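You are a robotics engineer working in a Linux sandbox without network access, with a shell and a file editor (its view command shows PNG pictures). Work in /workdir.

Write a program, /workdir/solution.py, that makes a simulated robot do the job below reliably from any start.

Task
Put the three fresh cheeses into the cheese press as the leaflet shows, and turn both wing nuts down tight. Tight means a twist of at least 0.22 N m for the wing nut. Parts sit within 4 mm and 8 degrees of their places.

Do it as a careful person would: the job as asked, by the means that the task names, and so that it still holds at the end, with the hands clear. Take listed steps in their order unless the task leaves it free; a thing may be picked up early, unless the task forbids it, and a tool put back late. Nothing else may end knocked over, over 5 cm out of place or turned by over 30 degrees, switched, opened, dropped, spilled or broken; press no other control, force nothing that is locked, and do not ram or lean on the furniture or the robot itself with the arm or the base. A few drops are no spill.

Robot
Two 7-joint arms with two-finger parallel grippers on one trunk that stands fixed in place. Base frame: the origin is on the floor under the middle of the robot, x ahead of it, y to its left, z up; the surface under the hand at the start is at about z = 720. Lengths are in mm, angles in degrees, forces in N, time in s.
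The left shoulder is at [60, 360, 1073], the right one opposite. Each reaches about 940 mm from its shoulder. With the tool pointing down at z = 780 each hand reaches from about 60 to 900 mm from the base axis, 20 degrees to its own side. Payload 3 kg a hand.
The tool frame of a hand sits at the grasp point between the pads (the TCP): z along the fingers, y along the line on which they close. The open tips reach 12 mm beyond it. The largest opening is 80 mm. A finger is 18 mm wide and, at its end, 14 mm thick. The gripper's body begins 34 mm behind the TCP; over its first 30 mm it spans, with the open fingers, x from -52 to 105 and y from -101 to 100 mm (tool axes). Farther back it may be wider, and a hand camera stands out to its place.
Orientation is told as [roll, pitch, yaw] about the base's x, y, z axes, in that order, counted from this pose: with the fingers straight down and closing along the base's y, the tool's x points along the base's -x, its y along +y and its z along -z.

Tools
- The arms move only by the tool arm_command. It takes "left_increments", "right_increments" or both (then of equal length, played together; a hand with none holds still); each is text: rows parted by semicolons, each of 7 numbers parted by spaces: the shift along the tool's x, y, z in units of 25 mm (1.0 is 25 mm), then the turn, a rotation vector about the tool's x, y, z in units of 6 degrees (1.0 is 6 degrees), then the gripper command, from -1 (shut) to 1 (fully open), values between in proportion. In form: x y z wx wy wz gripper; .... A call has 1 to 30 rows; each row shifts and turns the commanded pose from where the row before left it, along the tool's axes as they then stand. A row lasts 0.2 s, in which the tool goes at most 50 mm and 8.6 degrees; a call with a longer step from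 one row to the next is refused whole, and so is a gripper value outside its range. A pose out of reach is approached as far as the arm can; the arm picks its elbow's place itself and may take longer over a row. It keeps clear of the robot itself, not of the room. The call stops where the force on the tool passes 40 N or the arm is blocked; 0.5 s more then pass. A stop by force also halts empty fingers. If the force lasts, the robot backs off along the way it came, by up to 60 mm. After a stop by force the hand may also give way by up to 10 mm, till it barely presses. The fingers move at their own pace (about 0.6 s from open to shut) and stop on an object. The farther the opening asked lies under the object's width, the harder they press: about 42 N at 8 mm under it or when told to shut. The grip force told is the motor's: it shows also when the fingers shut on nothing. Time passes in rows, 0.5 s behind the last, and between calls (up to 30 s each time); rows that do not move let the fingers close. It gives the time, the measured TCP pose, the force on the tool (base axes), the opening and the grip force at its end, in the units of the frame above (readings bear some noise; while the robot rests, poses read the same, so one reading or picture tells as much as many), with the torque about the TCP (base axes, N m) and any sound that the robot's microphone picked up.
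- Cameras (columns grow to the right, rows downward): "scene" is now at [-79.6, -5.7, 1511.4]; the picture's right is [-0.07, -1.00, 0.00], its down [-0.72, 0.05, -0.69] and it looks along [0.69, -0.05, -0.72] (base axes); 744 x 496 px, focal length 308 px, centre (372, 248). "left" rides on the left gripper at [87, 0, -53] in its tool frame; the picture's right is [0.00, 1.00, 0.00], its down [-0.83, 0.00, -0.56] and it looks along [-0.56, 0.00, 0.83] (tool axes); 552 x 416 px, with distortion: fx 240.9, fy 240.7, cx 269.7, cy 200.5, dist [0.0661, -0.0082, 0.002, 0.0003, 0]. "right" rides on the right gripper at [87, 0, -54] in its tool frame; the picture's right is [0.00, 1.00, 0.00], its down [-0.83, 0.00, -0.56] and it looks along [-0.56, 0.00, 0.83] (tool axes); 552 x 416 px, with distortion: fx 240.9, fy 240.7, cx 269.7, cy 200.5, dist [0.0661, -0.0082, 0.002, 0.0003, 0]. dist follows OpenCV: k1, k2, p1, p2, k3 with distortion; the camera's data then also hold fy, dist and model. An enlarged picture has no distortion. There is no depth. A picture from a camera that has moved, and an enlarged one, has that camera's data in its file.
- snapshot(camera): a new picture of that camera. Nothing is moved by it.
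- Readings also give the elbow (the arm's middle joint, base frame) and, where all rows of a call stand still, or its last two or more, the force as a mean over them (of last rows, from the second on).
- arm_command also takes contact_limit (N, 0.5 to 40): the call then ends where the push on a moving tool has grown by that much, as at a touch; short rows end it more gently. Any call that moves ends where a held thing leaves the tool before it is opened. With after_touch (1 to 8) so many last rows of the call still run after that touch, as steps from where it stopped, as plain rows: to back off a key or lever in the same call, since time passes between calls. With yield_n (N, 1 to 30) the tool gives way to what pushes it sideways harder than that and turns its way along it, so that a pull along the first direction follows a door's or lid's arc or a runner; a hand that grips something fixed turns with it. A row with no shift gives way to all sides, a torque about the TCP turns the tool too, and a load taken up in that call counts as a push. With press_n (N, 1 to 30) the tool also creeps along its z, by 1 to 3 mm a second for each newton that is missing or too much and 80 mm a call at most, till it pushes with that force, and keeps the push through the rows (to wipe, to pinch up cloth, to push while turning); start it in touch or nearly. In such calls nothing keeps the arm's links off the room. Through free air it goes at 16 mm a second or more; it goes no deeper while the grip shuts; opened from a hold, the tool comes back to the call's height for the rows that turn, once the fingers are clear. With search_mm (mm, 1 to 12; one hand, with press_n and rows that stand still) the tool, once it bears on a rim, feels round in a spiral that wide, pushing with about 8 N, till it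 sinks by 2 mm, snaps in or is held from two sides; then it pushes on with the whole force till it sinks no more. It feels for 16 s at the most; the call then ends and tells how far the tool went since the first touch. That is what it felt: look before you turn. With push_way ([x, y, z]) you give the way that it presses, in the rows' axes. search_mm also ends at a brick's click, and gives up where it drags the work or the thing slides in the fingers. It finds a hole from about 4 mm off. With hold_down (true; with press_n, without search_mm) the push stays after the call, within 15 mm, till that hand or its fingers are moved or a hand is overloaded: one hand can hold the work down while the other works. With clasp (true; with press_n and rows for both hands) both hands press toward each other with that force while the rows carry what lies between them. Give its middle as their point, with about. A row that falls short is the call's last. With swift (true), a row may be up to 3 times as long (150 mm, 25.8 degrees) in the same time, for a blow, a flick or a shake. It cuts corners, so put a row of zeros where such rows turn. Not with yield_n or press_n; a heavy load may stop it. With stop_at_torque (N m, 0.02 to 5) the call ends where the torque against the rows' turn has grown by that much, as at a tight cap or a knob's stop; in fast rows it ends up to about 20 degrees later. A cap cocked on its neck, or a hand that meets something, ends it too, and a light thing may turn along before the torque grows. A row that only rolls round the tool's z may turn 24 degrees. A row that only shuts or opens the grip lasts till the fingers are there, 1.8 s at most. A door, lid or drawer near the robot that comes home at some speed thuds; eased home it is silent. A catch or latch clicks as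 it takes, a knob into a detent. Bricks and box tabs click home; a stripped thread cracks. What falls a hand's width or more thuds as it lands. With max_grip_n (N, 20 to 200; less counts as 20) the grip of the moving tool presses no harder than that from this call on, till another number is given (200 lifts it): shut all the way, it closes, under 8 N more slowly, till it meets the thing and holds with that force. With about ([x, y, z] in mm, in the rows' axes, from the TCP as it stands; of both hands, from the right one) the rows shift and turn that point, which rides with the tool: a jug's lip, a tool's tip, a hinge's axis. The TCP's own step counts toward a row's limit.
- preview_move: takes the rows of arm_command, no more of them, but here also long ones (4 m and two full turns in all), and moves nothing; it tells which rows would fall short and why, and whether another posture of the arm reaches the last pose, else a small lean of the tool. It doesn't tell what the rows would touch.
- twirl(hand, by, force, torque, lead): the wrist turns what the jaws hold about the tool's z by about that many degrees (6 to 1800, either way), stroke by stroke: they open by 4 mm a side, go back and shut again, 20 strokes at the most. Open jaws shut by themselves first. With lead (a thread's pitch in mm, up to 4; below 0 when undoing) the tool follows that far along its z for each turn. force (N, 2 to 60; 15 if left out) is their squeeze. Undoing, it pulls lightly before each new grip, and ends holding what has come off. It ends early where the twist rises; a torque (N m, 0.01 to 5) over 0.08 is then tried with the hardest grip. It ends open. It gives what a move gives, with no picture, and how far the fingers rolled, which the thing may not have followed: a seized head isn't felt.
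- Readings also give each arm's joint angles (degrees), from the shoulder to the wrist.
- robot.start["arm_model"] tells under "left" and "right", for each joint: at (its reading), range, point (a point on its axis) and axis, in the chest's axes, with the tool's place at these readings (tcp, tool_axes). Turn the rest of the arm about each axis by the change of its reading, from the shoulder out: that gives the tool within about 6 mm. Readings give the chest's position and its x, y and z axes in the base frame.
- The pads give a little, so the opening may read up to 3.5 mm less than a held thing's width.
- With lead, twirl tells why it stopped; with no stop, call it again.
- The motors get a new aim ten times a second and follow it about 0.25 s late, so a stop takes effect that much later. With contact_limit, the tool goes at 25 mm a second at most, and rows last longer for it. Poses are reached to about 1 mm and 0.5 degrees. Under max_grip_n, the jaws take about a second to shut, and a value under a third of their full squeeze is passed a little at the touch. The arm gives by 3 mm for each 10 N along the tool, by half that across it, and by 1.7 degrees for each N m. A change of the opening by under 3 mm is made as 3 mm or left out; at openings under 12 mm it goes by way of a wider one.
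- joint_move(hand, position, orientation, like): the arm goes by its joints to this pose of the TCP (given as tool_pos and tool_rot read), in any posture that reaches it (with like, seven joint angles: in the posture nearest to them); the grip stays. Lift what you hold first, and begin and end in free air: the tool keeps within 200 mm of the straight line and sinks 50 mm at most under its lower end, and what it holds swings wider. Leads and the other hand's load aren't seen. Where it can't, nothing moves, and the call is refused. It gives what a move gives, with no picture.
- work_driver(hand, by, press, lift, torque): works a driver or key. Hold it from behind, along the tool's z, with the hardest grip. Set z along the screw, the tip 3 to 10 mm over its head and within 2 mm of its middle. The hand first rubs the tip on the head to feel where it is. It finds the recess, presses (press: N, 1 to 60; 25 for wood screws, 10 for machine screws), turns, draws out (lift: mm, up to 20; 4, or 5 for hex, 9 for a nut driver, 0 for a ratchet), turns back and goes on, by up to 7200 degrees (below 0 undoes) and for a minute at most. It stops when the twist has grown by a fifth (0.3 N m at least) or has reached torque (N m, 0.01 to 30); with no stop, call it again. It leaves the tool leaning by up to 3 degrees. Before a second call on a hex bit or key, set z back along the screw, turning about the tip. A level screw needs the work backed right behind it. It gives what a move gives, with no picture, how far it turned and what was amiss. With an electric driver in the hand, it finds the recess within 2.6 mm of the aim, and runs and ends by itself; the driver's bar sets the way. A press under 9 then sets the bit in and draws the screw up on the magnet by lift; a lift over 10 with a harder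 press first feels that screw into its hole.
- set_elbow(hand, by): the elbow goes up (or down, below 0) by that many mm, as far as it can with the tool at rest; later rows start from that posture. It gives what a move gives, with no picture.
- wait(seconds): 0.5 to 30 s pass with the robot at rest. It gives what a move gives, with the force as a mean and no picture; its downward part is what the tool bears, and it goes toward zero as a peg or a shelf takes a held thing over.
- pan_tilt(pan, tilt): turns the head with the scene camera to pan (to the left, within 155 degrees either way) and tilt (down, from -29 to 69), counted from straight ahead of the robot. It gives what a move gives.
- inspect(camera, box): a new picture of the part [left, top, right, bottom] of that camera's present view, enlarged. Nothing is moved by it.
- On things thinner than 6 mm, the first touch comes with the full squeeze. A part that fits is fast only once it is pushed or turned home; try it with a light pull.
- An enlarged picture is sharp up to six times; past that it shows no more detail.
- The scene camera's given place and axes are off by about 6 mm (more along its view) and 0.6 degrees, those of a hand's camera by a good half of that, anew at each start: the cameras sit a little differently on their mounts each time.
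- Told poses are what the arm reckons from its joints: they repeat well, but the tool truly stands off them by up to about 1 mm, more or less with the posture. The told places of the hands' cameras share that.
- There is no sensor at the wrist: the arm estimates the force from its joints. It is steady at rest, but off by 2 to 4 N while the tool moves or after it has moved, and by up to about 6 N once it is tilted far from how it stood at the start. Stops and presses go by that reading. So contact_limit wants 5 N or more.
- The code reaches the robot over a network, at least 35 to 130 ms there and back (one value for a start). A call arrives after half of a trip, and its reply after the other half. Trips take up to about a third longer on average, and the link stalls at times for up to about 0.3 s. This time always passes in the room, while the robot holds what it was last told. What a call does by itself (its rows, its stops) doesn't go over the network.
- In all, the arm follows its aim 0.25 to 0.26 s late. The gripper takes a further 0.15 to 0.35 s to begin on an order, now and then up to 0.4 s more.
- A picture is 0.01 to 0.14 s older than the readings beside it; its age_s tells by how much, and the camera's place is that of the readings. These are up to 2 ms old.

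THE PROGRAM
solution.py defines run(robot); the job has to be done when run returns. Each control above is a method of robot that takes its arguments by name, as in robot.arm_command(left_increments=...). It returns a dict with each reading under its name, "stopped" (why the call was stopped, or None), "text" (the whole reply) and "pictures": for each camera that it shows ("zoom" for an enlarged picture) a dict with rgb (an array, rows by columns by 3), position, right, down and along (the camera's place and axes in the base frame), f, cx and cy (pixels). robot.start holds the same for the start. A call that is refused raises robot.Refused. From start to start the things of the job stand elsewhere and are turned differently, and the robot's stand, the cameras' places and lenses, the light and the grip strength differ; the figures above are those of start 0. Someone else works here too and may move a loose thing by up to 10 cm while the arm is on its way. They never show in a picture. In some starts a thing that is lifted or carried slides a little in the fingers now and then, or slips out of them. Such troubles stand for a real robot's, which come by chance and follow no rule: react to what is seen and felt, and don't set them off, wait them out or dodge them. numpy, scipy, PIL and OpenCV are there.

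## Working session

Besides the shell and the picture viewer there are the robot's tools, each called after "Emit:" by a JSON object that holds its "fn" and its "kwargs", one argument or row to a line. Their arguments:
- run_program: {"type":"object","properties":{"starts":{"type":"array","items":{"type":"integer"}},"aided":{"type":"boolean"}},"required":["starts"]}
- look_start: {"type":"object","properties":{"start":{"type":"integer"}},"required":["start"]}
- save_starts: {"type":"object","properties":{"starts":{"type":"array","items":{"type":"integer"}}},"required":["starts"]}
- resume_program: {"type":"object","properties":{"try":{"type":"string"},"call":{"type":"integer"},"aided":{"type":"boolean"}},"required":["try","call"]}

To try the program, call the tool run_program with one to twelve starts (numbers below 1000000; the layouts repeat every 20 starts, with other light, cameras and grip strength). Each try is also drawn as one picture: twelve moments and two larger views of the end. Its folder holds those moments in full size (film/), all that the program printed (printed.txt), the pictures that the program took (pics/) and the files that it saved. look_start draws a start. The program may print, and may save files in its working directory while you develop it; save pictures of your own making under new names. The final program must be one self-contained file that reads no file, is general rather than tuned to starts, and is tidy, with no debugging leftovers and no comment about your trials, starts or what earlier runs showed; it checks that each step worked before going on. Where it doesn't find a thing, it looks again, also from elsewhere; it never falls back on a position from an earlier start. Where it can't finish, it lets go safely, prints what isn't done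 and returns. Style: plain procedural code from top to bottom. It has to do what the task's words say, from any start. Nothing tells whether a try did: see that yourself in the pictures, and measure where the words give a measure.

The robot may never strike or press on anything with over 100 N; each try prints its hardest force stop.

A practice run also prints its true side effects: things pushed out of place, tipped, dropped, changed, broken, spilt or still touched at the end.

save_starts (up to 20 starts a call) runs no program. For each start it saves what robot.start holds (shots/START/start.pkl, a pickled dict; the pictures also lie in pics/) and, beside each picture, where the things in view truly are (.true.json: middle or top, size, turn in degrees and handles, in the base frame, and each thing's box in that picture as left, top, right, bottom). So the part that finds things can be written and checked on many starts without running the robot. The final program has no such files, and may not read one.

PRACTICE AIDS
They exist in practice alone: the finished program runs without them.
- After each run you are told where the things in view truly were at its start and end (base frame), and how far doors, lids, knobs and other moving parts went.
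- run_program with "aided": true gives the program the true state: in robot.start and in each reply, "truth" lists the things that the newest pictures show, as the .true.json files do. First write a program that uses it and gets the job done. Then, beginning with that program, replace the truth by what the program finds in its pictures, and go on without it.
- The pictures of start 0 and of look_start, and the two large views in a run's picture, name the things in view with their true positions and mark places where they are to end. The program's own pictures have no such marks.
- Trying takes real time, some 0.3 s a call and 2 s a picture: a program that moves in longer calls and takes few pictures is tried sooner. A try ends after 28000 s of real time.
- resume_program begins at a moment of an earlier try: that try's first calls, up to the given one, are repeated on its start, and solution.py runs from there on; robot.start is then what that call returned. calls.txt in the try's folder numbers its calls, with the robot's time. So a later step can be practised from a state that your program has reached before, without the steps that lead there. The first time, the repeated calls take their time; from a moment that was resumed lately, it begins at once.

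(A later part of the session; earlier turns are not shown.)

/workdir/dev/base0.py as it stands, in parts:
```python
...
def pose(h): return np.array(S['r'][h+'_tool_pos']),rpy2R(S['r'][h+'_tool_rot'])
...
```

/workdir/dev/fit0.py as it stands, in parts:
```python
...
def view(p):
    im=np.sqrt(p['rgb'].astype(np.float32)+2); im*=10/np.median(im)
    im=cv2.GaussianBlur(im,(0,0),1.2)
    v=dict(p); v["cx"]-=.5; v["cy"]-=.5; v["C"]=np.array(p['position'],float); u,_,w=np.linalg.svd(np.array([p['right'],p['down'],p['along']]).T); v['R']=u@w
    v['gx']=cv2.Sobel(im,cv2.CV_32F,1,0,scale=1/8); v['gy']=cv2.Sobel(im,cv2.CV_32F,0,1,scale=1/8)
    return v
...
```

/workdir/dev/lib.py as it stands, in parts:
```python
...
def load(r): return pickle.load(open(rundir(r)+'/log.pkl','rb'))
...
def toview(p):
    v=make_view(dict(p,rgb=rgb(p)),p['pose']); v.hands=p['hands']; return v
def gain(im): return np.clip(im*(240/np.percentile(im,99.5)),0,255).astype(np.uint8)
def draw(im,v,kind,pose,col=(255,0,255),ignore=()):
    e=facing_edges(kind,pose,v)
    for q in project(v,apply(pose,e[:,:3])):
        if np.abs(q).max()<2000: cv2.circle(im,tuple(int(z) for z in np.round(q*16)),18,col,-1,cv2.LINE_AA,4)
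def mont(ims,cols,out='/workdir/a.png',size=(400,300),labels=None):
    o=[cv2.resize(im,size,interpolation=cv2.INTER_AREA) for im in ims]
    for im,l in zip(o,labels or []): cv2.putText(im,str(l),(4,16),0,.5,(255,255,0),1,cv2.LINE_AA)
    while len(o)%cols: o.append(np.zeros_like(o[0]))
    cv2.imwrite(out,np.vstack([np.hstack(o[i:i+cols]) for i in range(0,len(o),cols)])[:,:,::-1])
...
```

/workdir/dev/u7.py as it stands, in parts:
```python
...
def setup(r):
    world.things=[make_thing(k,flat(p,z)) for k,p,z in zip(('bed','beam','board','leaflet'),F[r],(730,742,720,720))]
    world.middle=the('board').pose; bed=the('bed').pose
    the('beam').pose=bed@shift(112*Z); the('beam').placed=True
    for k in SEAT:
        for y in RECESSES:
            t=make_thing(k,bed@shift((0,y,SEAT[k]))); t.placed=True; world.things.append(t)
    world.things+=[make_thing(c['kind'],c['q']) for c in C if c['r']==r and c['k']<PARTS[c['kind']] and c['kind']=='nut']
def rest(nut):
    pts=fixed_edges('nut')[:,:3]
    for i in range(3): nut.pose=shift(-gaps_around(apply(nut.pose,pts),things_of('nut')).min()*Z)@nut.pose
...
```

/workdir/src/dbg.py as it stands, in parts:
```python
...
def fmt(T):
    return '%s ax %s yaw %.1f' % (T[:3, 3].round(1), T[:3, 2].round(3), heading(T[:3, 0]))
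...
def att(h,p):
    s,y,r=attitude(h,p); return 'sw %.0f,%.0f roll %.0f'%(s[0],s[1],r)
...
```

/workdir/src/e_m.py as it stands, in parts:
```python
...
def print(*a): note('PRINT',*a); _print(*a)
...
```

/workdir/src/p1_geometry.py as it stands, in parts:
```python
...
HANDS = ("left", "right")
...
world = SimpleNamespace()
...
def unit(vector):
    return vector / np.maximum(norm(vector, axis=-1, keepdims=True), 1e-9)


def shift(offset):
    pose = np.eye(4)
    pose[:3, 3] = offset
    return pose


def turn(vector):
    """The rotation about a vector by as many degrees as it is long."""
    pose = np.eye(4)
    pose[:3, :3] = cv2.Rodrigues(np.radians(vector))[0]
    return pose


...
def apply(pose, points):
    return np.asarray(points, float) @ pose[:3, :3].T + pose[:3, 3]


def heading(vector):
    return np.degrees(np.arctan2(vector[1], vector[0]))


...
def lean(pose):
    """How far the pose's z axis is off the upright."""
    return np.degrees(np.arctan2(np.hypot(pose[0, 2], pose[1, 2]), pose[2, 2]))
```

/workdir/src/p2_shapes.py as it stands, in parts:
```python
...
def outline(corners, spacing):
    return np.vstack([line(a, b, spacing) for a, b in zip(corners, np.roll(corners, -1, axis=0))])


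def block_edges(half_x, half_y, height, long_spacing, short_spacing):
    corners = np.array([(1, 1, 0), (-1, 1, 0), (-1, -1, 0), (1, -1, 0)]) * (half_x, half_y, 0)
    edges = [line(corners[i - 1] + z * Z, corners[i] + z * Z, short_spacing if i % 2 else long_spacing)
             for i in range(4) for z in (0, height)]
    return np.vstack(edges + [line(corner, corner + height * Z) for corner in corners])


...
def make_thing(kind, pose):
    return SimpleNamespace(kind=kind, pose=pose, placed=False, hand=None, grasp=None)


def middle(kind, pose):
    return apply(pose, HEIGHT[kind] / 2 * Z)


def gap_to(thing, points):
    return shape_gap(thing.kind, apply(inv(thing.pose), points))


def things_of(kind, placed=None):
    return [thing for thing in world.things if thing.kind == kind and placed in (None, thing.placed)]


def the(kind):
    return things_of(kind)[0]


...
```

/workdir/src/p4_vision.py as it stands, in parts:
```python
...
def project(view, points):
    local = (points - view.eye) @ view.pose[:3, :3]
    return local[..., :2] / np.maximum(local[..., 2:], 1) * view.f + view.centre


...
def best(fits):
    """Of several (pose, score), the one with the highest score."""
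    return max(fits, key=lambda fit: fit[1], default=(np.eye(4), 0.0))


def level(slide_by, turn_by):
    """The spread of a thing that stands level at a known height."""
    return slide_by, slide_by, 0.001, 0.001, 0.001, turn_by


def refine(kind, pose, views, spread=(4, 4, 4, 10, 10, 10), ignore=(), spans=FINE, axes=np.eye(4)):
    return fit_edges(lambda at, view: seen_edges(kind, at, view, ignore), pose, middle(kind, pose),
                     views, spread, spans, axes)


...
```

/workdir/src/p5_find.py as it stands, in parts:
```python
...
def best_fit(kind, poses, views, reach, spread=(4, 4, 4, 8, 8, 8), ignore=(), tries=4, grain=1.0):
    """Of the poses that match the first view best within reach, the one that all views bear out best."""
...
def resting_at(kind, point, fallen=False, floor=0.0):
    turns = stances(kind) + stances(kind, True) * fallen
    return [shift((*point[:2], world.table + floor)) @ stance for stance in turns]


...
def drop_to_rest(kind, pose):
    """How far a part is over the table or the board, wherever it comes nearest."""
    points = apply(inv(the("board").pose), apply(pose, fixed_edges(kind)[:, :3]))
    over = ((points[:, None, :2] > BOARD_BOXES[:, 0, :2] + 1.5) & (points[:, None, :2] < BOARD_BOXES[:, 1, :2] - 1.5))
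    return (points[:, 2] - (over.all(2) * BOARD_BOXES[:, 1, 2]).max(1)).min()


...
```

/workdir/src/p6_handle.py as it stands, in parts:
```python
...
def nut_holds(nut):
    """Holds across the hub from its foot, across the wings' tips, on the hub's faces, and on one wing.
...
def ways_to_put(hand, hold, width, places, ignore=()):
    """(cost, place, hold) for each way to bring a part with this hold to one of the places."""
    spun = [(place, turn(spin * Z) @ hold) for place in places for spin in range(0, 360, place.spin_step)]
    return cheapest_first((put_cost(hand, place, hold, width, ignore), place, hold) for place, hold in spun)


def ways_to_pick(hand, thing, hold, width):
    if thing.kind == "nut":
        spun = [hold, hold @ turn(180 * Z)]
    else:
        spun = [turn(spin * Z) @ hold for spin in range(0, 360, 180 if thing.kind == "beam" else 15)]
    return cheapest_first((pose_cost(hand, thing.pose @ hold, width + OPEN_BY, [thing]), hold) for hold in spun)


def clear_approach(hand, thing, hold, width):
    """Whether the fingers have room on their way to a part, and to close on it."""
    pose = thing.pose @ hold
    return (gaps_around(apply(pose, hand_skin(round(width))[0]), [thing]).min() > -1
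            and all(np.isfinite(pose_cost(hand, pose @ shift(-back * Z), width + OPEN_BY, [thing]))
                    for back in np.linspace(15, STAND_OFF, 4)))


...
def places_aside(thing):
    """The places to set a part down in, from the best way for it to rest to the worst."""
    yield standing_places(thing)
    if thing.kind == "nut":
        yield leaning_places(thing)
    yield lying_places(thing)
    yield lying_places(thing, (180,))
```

```bash
cd /workdir/dev; export OMP_NUM_THREADS=1; cat > /tmp/t1.py <<'X'
import sys; sys.argv=['x','real']
src=open('u7.py').read().split("if __name__")[0]; exec(src)
r=[k for k in F if k.endswith('101')][0]
setup(r); nuts=things_of('nut'); world.things=[t for t in world.things if t is not nuts[0]]
nut=nuts[1]; rest(nut)
print(fmt(nut.pose),lean(nut.pose),nut.pose[2,:3],apply(inv(the('board').pose),nut.pose[:3,3]),apply(inv(the('bed').pose),nut.pose[:3,3]))
H=nut_holds(nut)
for d,h,w in H:
    for hand in HANDS:
        c=ways_to_pick(hand,nut,h,w)
        if c: print(hand,w,round(d,2),round(c[0][0],2),h[:3,3].round(1),round(180-lean(h)),att(hand,nut.pose@c[0][1]),clear_approach(hand,nut,c[0][1],w),[len(ways_to_put(hand,c[0][1],w,pl,[nut])) for pl in places_aside(nut)])
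print([(w,round(180-lean(h))) for d,h,w in H if w==40])
X
python3 /tmp/t1.py
```

```text
[ 830.6 -174.5  731.9] ax [ 0.99 -0.12  0.  ] yaw 83.2 89.95391281665654 [0.04 1.   0.  ] [ 113.41 -262.35   11.91] [  61.99 -263.12    1.91]
[]
```

```bash
cd /workdir; d=$(ls -d runs/051*start121); grep -n "nut" $d/notes.txt | cut -c1-210 | head -60; python3 - <<'X'
import json,glob
for f in glob.glob('/workdir/shots/*/pics/*scene.true.json')[:0]: print(f)
X
ls shots | head -30
```

```text
151: 544.2 SAVE start_nut_-128.0_388 call 388
155: 563.9 examine nut #96 0.54 d [-0.6 -2.  -3.9] [ 3.4 -2.8 -0. ] ERR [-0.9  0.2  1.1] tilt 84.1/90
156: 563.9 choose nut->('bed', 0) none cpu 74
157: 563.9 choose nut->('board', 0) none cpu 75
158: 563.9 choose ->('board', 90) right nut at [ 831. -175.  729.] lean 84 hold [-0.  5. 12.] 90 w 40 sw -2,-6 roll -64 cpu 78
159: 572.4 examine nut #98 0.53 d [-0.2 -0.7  0. ] [ 0.   0.2 -0.4] ERR [-1.1 -0.5  1.1] tilt 84.4/90
160: 574.0 examine nut #99 0.47 d [0.8 0.3 0. ] [ 0.1  0.2 -0.9] ERR [-0.3 -0.4  1. ] tilt 84.5/90
161: 575.6 choose ->('board', 90) right nut at [ 832. -175.  729.] lean 85 hold [-0.  5. 12.] 90 w 40 sw -1,-5 roll -65 cpu 80
162: 580.0 examine nut #100 0.55 d [-0.2  0.3  0.1] [0.  0.3 0.5] ERR [-0.5 -0.   1. ] tilt 84.9/90
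163: 580.0 choose ->('board', 90) right nut at [ 832. -175.  729.] lean 85 hold [-3. 15.  7.] 86 w 11 sw 8,-2 roll 26 cpu 82
164: 587.5 examine nut #101 0.62 d [ 1.5 -0.3  0.1] [ 0.8  0.4 -0.5] ERR [ 1.  -0.4  1.1] tilt 85.4/90
165: 589.1 examine nut #102 0.65 d [-0.3 -1.8  0.1] [0.5 0.4 0.1] ERR [ 0.7 -2.1  1.1] tilt 85.8/90
167: 597.4 PRINT start the right nut: the fingers meet something on their way to the nut
171: 614.4 find_again nut missing []
172: 614.4 SAVE start_nut_-128.0_428 call 428
175: 625.5 examine nut #104 0.57 d [-0.3 -3.3  2.5] [ 16.9 -10.5  -2. ] ERR [-1.1  0.3  0.8] tilt 85.2/90
176: 625.5 choose nut->('bed', 0) none cpu 85
177: 625.5 choose ->('board', 0) right nut at [ 784. -307.  739.] lean 85 hold [ 1.  6. 20.] 78 w 40 sw 11,5 roll 119 cpu 89
178: 638.5 examine nut #106 0.63 d [1.7 1.1 0.1] [ 0.1  0.6 -0.4] ERR [0.6 1.4 0.8] tilt 85.8/90
179: 640.3 examine nut #107 0.74 d [-0.4  0.   0.2] [0.2 0.9 0.5] ERR [0.2 1.5 0.8] tilt 86.7/90
187: 690.6 examine nut #110 0.75 d [-1.  -1.4 -5.1] [ 24.1 -27.2  86.4] ERR [ 0.5 -0.6  0.1] tilt 0.3/0
191: 702.8 choose ->('bed', 0) right nut at [578.  77. 720.] lean 0 hold [ 0.  0. 15.] 0 w 17 sw -0,-0 roll -21 cpu 91
192: 709.9 examine nut #112 0.78 d [-0.3  0.5 -0. ] [-0.1  0.1  1. ] ERR [ 0.2 -0.1  0. ] tilt 0.3/0
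193: 711.7 PRINT start the right nut: a nut is not where it was
196: 724.1 find_again nut missing []
197: 724.1 SAVE start_nut_-128.0_483 call 483
200: 732.7 examine nut #115 0.79 d [ 1.8 -0.6  1.1] [ 0.3 -0.8 -0.2] ERR [ 0.9 -0.4  0.1] tilt 0.6/0
204: 743.5 choose ->('bed', 0) right nut at [535. 141. 720.] lean 1 hold [ 0.  0. 15.] 0 w 17 sw -1,0 roll -32 cpu 94
205: 751.1 examine nut #117 0.78 d [-0.9  0.1 -0. ] [0.  0.  0.5] ERR [-0.  -0.3  0.1] tilt 0.5/0
206: 752.7 examine nut #118 0.76 d [ 0.2 -0.2 -0. ] [-0.1  0.   0. ] ERR [ 0.2 -0.5  0.1] tilt 0.6/0
228: 880.3 SAVE start_nut_128.0_571 call 571
231: 895.2 examine nut #124 0.55 d [-0.2 -1.1 -6.6] [ -5.  -10.5   0. ] ERR [-0.9  0.6  1.3] tilt 82.9/90
232: 895.2 choose nut->('bed', 0) none cpu 98
233: 895.2 choose nut->('board', 0) none cpu 101
234: 895.2 choose ->('board', 90) right nut at [ 831. -174.  729.] lean 83 hold [-0.  5. 16.] 90 w 40 sw -0,-7 roll -64 cpu 103
235: 903.9 examine nut #126 0.50 d [ 0.3 -0.7  0.1] [ 0.1  0.3 -0.4] ERR [-0.6 -0.2  1.3] tilt 83.2/90
236: 905.5 examine nut #127 0.46 d [0.5 0.1 0. ] [ 0.1  0.1 -0.6] ERR [-0.1 -0.2  1.3] tilt 83.3/90
237: 907.1 choose ->('board', 90) right nut at [ 832. -175.  729.] lean 83 hold [-0.  6. 14.] 90 w 40 sw -2,-6 roll -65 cpu 105
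238: 911.5 examine nut #128 0.51 d [-0.7  0.3  0. ] [ 0.   0.2 -0. ] ERR [-0.8  0.1  1.3] tilt 83.5/90
239: 911.5 choose ->('board', 90) right nut at [ 831. -175.  729.] lean 84 hold [-0.  3. 14.] 90 w 40 sw -1,-6 roll -65 cpu 107
240: 916.0 examine nut #129 0.53 d [ 0.5 -0.1  0. ] [0.  0.3 0.4] ERR [-0.3  0.1  1.3] tilt 83.8/90
241: 916.0 choose ->('board', 90) right nut at [ 832. -175.  729.] lean 84 hold [-0.  5. 12.] 90 w 40 sw -2,-6 roll -65 cpu 109
242: 920.5 examine nut #130 0.55 d [-0.4  0.   0. ] [ 0.1  0.3 -0.2] ERR [-0.7  0.1  1.2] tilt 84.1/90
243: 922.0 PRINT start the left nut: a nut is not where it was
247: 938.4 find_again nut missing []
248: 938.4 SAVE start_nut_128.0_607 call 607
251: 949.9 examine nut #133 0.55 d [ 0.  -1.6 -4.1] [-2.9 -9.   0.5] ERR [-0.6  0.5  1.2] tilt 83.2/90
252: 949.9 choose nut->('bed', 0) none cpu 112
253: 949.9 choose nut->('board', 0) none cpu 114
254: 949.9 choose ->('board', 90) right nut at [ 832. -174.  729.] lean 83 hold [-0.  5. 14.] 90 w 40 sw -2,-7 roll -63 cpu 116
255: 958.1 examine nut #135 0.50 d [-0.1 -0.4  0. ] [ 0.1  0.2 -0.7] ERR [-0.7  0.   1.2] tilt 83.4/90
256: 959.7 PRINT start the left nut: a nut is not where it was
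260: 976.1 find_again nut missing []
261: 976.1 SAVE start_nut_128.0_627 call 627
264: 987.2 examine nut #138 0.50 d [ 0.4 -1.6  0.8] [-14.7  -7.7   1.8] ERR [-0.8  0.2  1.3] tilt 83.0/90
265: 987.2 choose nut->('bed', 0) none cpu 118
266: 987.2 choose nut->('board', 0) none cpu 120
267: 987.2 choose ->('board', 90) right nut at [ 831. -175.  729.] lean 83 hold [ 0.  5. 16.] 90 w 40 sw -1,-7 roll -63 cpu 121
268: 994.3 examine nut #140 0.50 d [-1.4 -0.4  0. ] [ 0.1  0.1 -0.5] ERR [-2.2 -0.3  1.3] tilt 83.2/90
269: 995.9 PRINT start the left nut: a nut is not where it was
0
1
10
11
12
13
14
15
16
17
18
19
2
3
4
5
6
7
8
9
```

```bash
cd /workdir/dev; export OMP_NUM_THREADS=1; cat > /tmp/t2.py <<'X'
exec(open('/workdir/dev/lib.py').read())
L=load('051*start121')
ims=[]
for i in (96,97,99,124,125,127):
    p=L[i]; v=toview(p); im=gain(v.rgb).copy()
    world.things=[make_thing(k,q) for k,q,_,_ in p['things']]
    b=the('board')
    e=block_edges(112,425,10,2,2)
    for q in project(v,apply(b.pose,e[e[:,2]>9][:,:3])):
        if np.abs(q).max()<2000: cv2.circle(im,tuple(int(z) for z in np.round(q*16)),18,(0,255,255),-1,cv2.LINE_AA,4)
    ims.append(im)
    print(i,[ (t['name'],t['centre'],t.get('tilt')) for t in p['truth'] if 'nut' in t['name']])
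mont(ims,3,size=(552,416),labels=[96,97,99,124,125,127])
X
python3 /tmp/t2.py
```

```text
96 [('wing nut', [843.0, -176.0, 729.0], 90), ('wing nut', [796.0, -310.0, 739.0], 90)]
97 [('wing nut', [843.0, -176.0, 729.0], 90), ('wing nut', [796.0, -310.0, 739.0], 90)]
99 [('wing nut', [843.0, -176.0, 729.0], 90), ('wing nut', [796.0, -310.0, 739.0], 90)]
124 [('wing nut', [843.0, -176.0, 729.0], 90), ('wing nut', [771.0, -36.0, 872.0], 0)]
125 [('wing nut', [843.0, -176.0, 729.0], 90), ('wing nut', [771.0, -36.0, 872.0], 0)]
127 [('wing nut', [843.0, -176.0, 729.0], 90), ('wing nut', [771.0, -36.0, 872.0], 0)]
```

View /workdir/a.png

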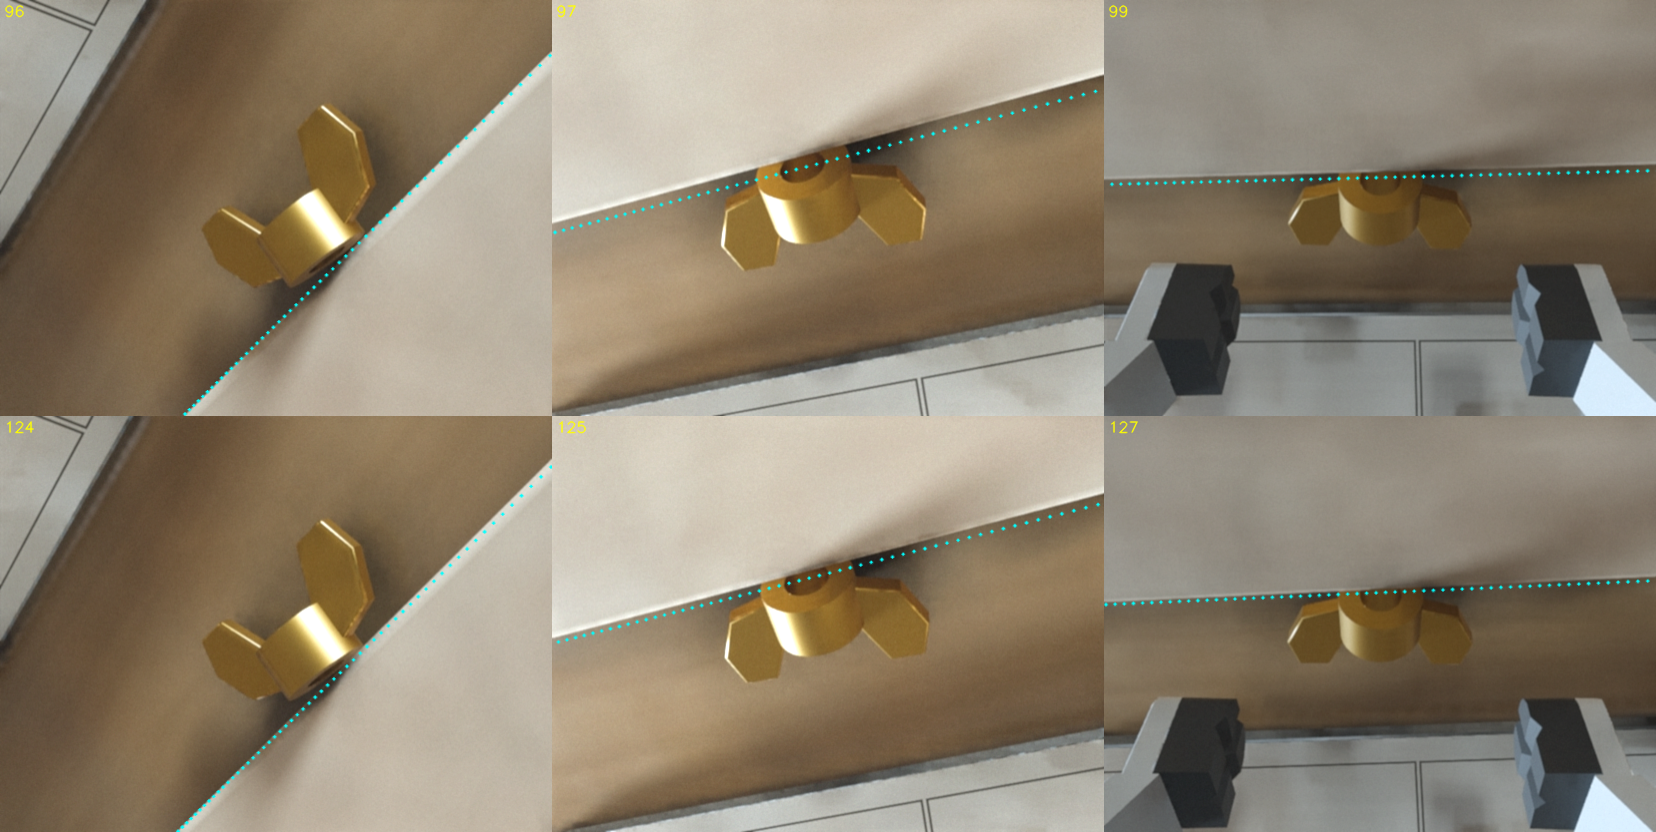

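```bash
cd /workdir/dev; export OMP_NUM_THREADS=1; cat > /tmp/t3.py <<'X'
exec(open('/workdir/dev/lib.py').read())
L=load('051*start121')
_un=unhidden
def un2(points,view,ignore=()):
    ok=_un(points,view,ignore)
    if any(t.kind=='board' for t in ignore): return ok
    rays = points[:, None] + unit(view.eye - points[:, None]) * np.r_[1:30:2][:, None]
    return ok&~(gap_to(the('board'),rays)<0).any(1)
_fe=fixed_edges
def fe(kind):
    return outline([(112, 425, 10), (-112, 425, 10), (-112, -425, 10), (112, -425, 10)], 3) if kind=='board' else _fe(kind)
fixed_edges=fe
for idx in ((96,97),(98,),(99,),(124,125),(126,),(127,),(131,),(136,),(141,)):
    p=L[idx[0]]; vs=[toview(L[i]) for i in idx]
    for mode in (0,1):
        world.things=[make_thing(k,q.copy()) for k,q,_,_ in p['things']]
        nut=min(things_of('nut'),key=lambda t:norm(t.pose[:3,3]-(835,-175,729)))
        unhidden=un2 if mode else _un
        b=the('board'); o=''
        if mode:
            q,s=refine('board',b.pose,vs,level(2,.001),[b]); o='board %s %.2f'%((inv(b.pose)@q)[:2,3].round(1),s); b.pose=q
        if len(idx)>1:
            pose,score=best_fit('nut',resting_at('nut',middle('nut',nut.pose),True,0),vs,20,(4,4,4,8,8,8),[nut],8)
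            keep=pose if mode else None
            if mode: K=pose
        else: pose,score=refine('nut',K if mode else nut.pose,vs,(2,2,.1,.5,.5,2),[nut])
        print(idx,mode,'%.2f'%score,middle('nut',pose).round(1),'lean %.1f'%lean(pose),pose[2,:3].round(2),'drop %.1f'%drop_to_rest('nut',pose),o)
X
python3 /tmp/t3.py
```

```text
(96, 97) 0 0.54 [ 842.1 -175.8  730. ] lean 84.1 [-0.04  0.99  0.1 ] drop -0.0 
(96, 97) 1 0.55 [ 842.1 -175.8  730. ] lean 84.5 [-0.04  0.99  0.1 ] drop -0.0 board [0.1 0. ] 0.48
(98,) 0 0.53 [ 841.9 -176.5  730.1] lean 84.4 [-0.04  0.99  0.1 ] drop 0.0 
(98,) 1 0.57 [ 841.9 -176.5  730. ] lean 84.8 [-0.04  0.99  0.09] drop 0.0 board [-2.1  0. ] 0.77
(99,) 0 0.47 [ 842.7 -176.4  730. ] lean 84.5 [-0.04  0.99  0.1 ] drop 0.1 
(99,) 1 0.52 [ 842.8 -176.4  730. ] lean 84.6 [-0.04  0.99  0.09] drop -0.0 board [-1.7  0. ] 0.77
(124, 125) 0 0.55 [ 842.1 -175.4  730.9] lean 82.9 [-0.05  0.99  0.12] drop 0.6 
(124, 125) 1 0.55 [ 842.1 -175.4  730.9] lean 82.9 [-0.05  0.99  0.12] drop 0.7 board [0.5 0. ] 0.44
(126,) 0 0.50 [ 842.4 -176.2  730.3] lean 83.2 [-0.04  0.99  0.12] drop 0.0 
(126,) 1 0.53 [ 841.9 -176.2  730.9] lean 83.1 [-0.05  0.99  0.12] drop 0.7 board [-1.1  0. ] 0.73
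(127,) 0 0.46 [ 842.9 -176.2  730.3] lean 83.3 [-0.04  0.99  0.12] drop 0.1 
(127,) 1 0.48 [ 842.2 -176.1  730.9] lean 83.0 [-0.04  0.99  0.12] drop 0.7 board [-0.9  0. ] 0.76
(131,) 0 0.44 [ 842.2 -176.2  730.2] lean 84.3 [-0.04  0.99  0.1 ] drop 0.2 
(131,) 1 0.43 [ 841.4 -176.2  730.9] lean 83.1 [-0.04  0.99  0.12] drop 0.7 board [-1.5  0. ] 0.75
(136,) 0 0.44 [ 842.5 -176.1  730.2] lean 83.6 [-0.03  0.99  0.11] drop 0.0 
(136,) 1 0.44 [ 841.8 -176.2  730.9] lean 83.1 [-0.04  0.99  0.12] drop 0.7 board [-1.3  0. ] 0.76
(141,) 0 0.44 [ 842.2 -176.3  730.2] lean 83.3 [-0.    0.99  0.12] drop 0.0 
(141,) 1 0.49 [ 841.3 -176.7  730.9] lean 83.1 [-0.04  0.99  0.12] drop 0.7 board [-1.6  0. ] 0.75
```

```bash
cd /workdir/dev; export OMP_NUM_THREADS=1; cat > /tmp/t4.py <<'X'
exec(open('/workdir/dev/lib.py').read())
L=load('051*start121')
idx=(124,125); p=L[idx[0]]; vs=[toview(L[i]) for i in idx]
world.things=[make_thing(k,q.copy()) for k,q,_,_ in p['things']]
nut=min(things_of('nut'),key=lambda t:norm(t.pose[:3,3]-(835,-175,729)))
pose,score=best_fit('nut',resting_at('nut',middle('nut',nut.pose),True,0),vs,20,(4,4,4,8,8,8),[nut],8)
ims=[]
def sh(pose):
    for v in vs+[toview(L[131])]:
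        im=gain(v.rgb).copy(); draw(im,v,'nut',pose); c=project(v,middle('nut',pose)).astype(int); ims.append(im[max(0,c[1]-110):c[1]+110,max(0,c[0]-145):c[0]+145])
sh(pose)
for v in vs: 
    q,s=refine('nut',pose,[v],(4,4,4,8,8,8),[nut]); print('single %.2f'%s,middle('nut',q).round(1),lean(q),q[2,:3])
c=middle('nut',pose)
res=[]
for roll in (-10,-5,0,5,10):
  for dz in (-2,0):
    st=shift(c+dz*Z)@turn((heading(pose[:3,2])+90)*Z)@turn(90*X)@turn(roll*Z)@shift(-11*Z)
    q,s=refine('nut',st,vs,(4,4,4,8,8,8),[nut]); print(roll,dz,'%.2f'%s,middle('nut',q).round(1),round(lean(q),1),q[2,:3]); res.append((q,s))
sh(best(res)[0])
mont(ims,3,size=(580,440))
X
python3 /tmp/t4.py
```

```text
single 0.59 [ 844.2 -172.6  726.5] 83.62962414273026 [0.03 0.99 0.11]
single 0.70 [ 842.  -175.9  728.9] 90.58677064291724 [ 0.01  1.   -0.01]
-10 -2 0.54 [ 842.1 -175.4  730.8] 83.7 [-0.04  0.99  0.11]
-10 0 0.54 [ 842.1 -175.4  730.9] 83.2 [-0.05  0.99  0.12]
-5 -2 0.53 [ 842.2 -175.5  730.6] 84.0 [-0.01  0.99  0.1 ]
-5 0 0.54 [ 842.2 -175.5  730.6] 84.0 [-0.01  0.99  0.1 ]
0 -2 0.54 [ 842.3 -175.5  730.6] 84.0 [-0.01  0.99  0.1 ]
0 0 0.54 [ 842.2 -175.5  730.6] 84.0 [-0.01  0.99  0.1 ]
5 -2 0.54 [ 842.4 -175.6  729.7] 86.1 [0.05 1.   0.07]
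5 0 0.54 [ 842.2 -175.5  730.6] 84.1 [-0.01  0.99  0.1 ]
10 -2 0.54 [ 842.4 -175.6  729.7] 86.2 [0.05 1.   0.07]
10 0 0.54 [ 842.4 -175.6  729.9] 85.2 [0.03 1.   0.08]
```

View /workdir/a.png

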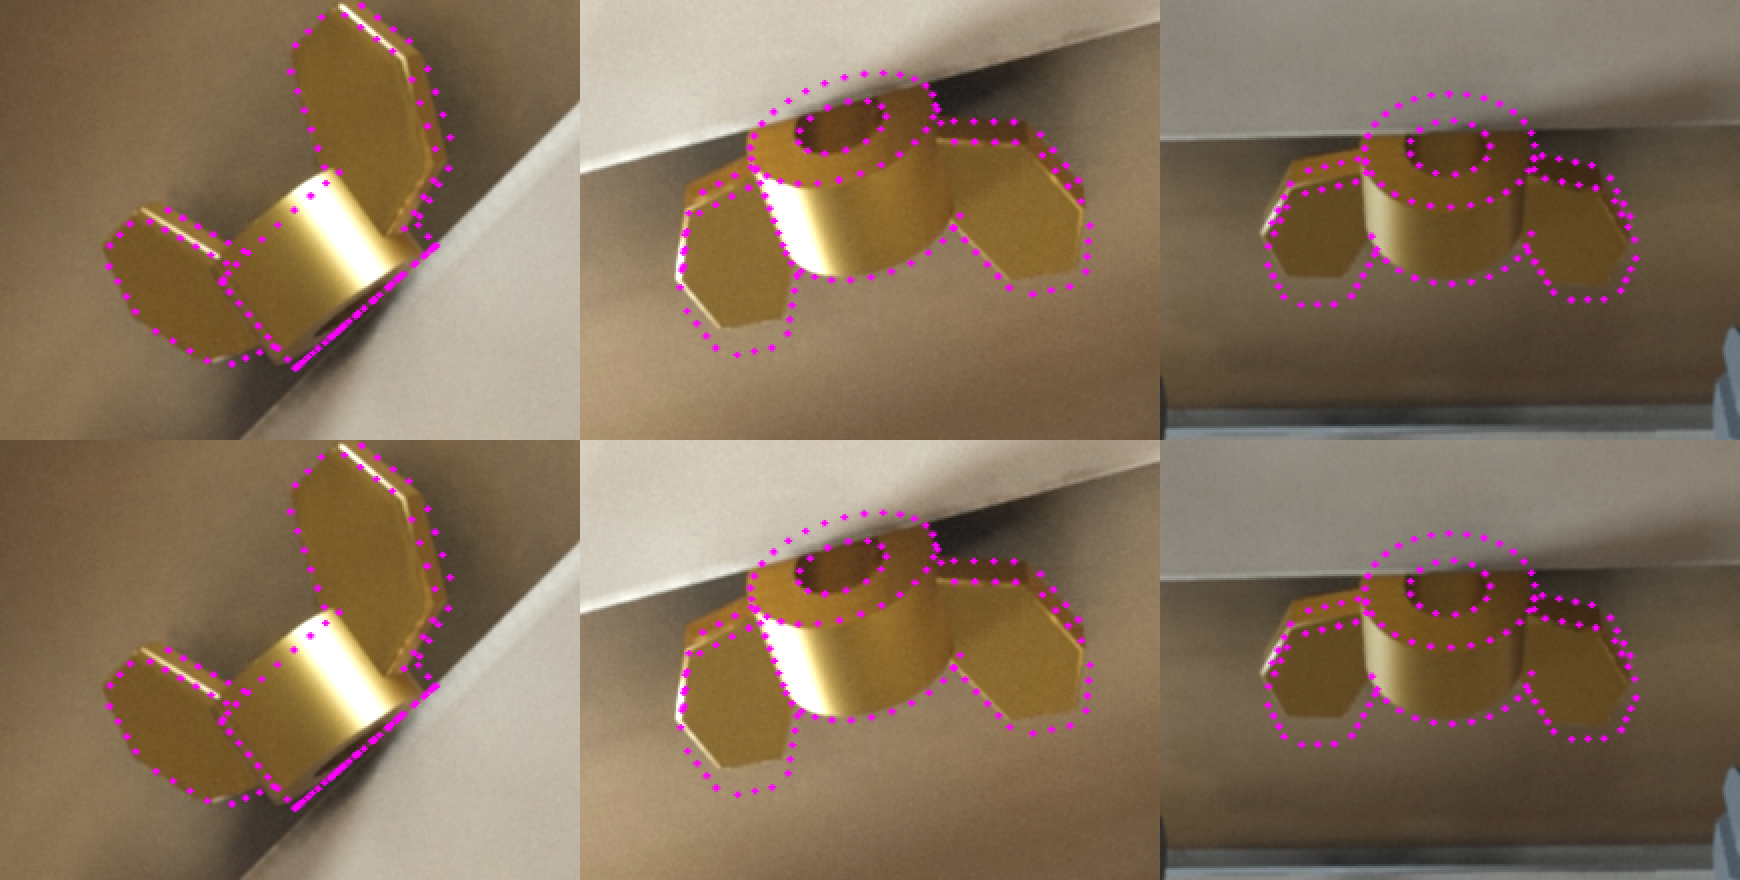

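```bash
cd /workdir/dev; export OMP_NUM_THREADS=1; cat > /tmp/t5.py <<'X'
exec(open('/workdir/dev/lib.py').read())
import re,os
for d in sorted(glob.glob('/workdir/runs/04*')+glob.glob('/workdir/runs/05*')):
    if not os.path.exists(d+'/log.pkl'): continue
    ts=[(float(l.split()[0]),l.split(': a ')[1].split()[0]) for l in open(d+'/notes.txt') if 'PRINT' in l and 'is not where it was' in l and ': a ' in l]
    if not ts: continue
    L=pickle.load(open(d+'/log.pkl','rb'))
    for t,kind in ts:
        p=[p for p in L if p['t']<=t+.06][-1]
        if not p['truth']: continue
        world.things=[make_thing(k,q.copy()) for k,q,_,_ in p['things']]
        nut=min(things_of(kind),key=lambda t:norm(middle(kind,t.pose)-p['point']))
        v=toview(p)
        q,s=refine(kind,nut.pose,[v],(2,2,.1,.5,.5,2) if kind=='nut' else (4,4,4,8,8,8),[nut])
        tr=[x for x in p['truth'] if {'nut':'nut','cheese':'fresh'}.get(kind,kind) in x['name']]
        dist=min([norm((middle(kind,nut.pose)-x['centre'])[:2]) for x in tr] or [999])
        print(d[-26:],kind,t,'%.2f'%s,'dist %.0f'%dist)
X
python3 /tmp/t5.py
```

```text
/workdir/runs/044_start76 beam 888.8 0.40 dist 12
/workdir/runs/044_start91 nut 989.3 0.44 dist 1
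/workdir/runs/044_start91 nut 1031.9 0.27 dist 56
/workdir/runs/051_start121 nut 711.7 0.03 dist 77
/workdir/runs/051_start121 nut 922.0 0.44 dist 1
/workdir/runs/051_start121 nut 959.7 0.44 dist 1
/workdir/runs/051_start121 nut 995.9 0.44 dist 2
/workdir/runs/051_start121 nut 1055.6 0.44 dist 1
/workdir/runs/051_start128 nut 1075.3 0.06 dist 70
/workdir/runs/051_start132 follower 454.7 0.07 dist 45
```

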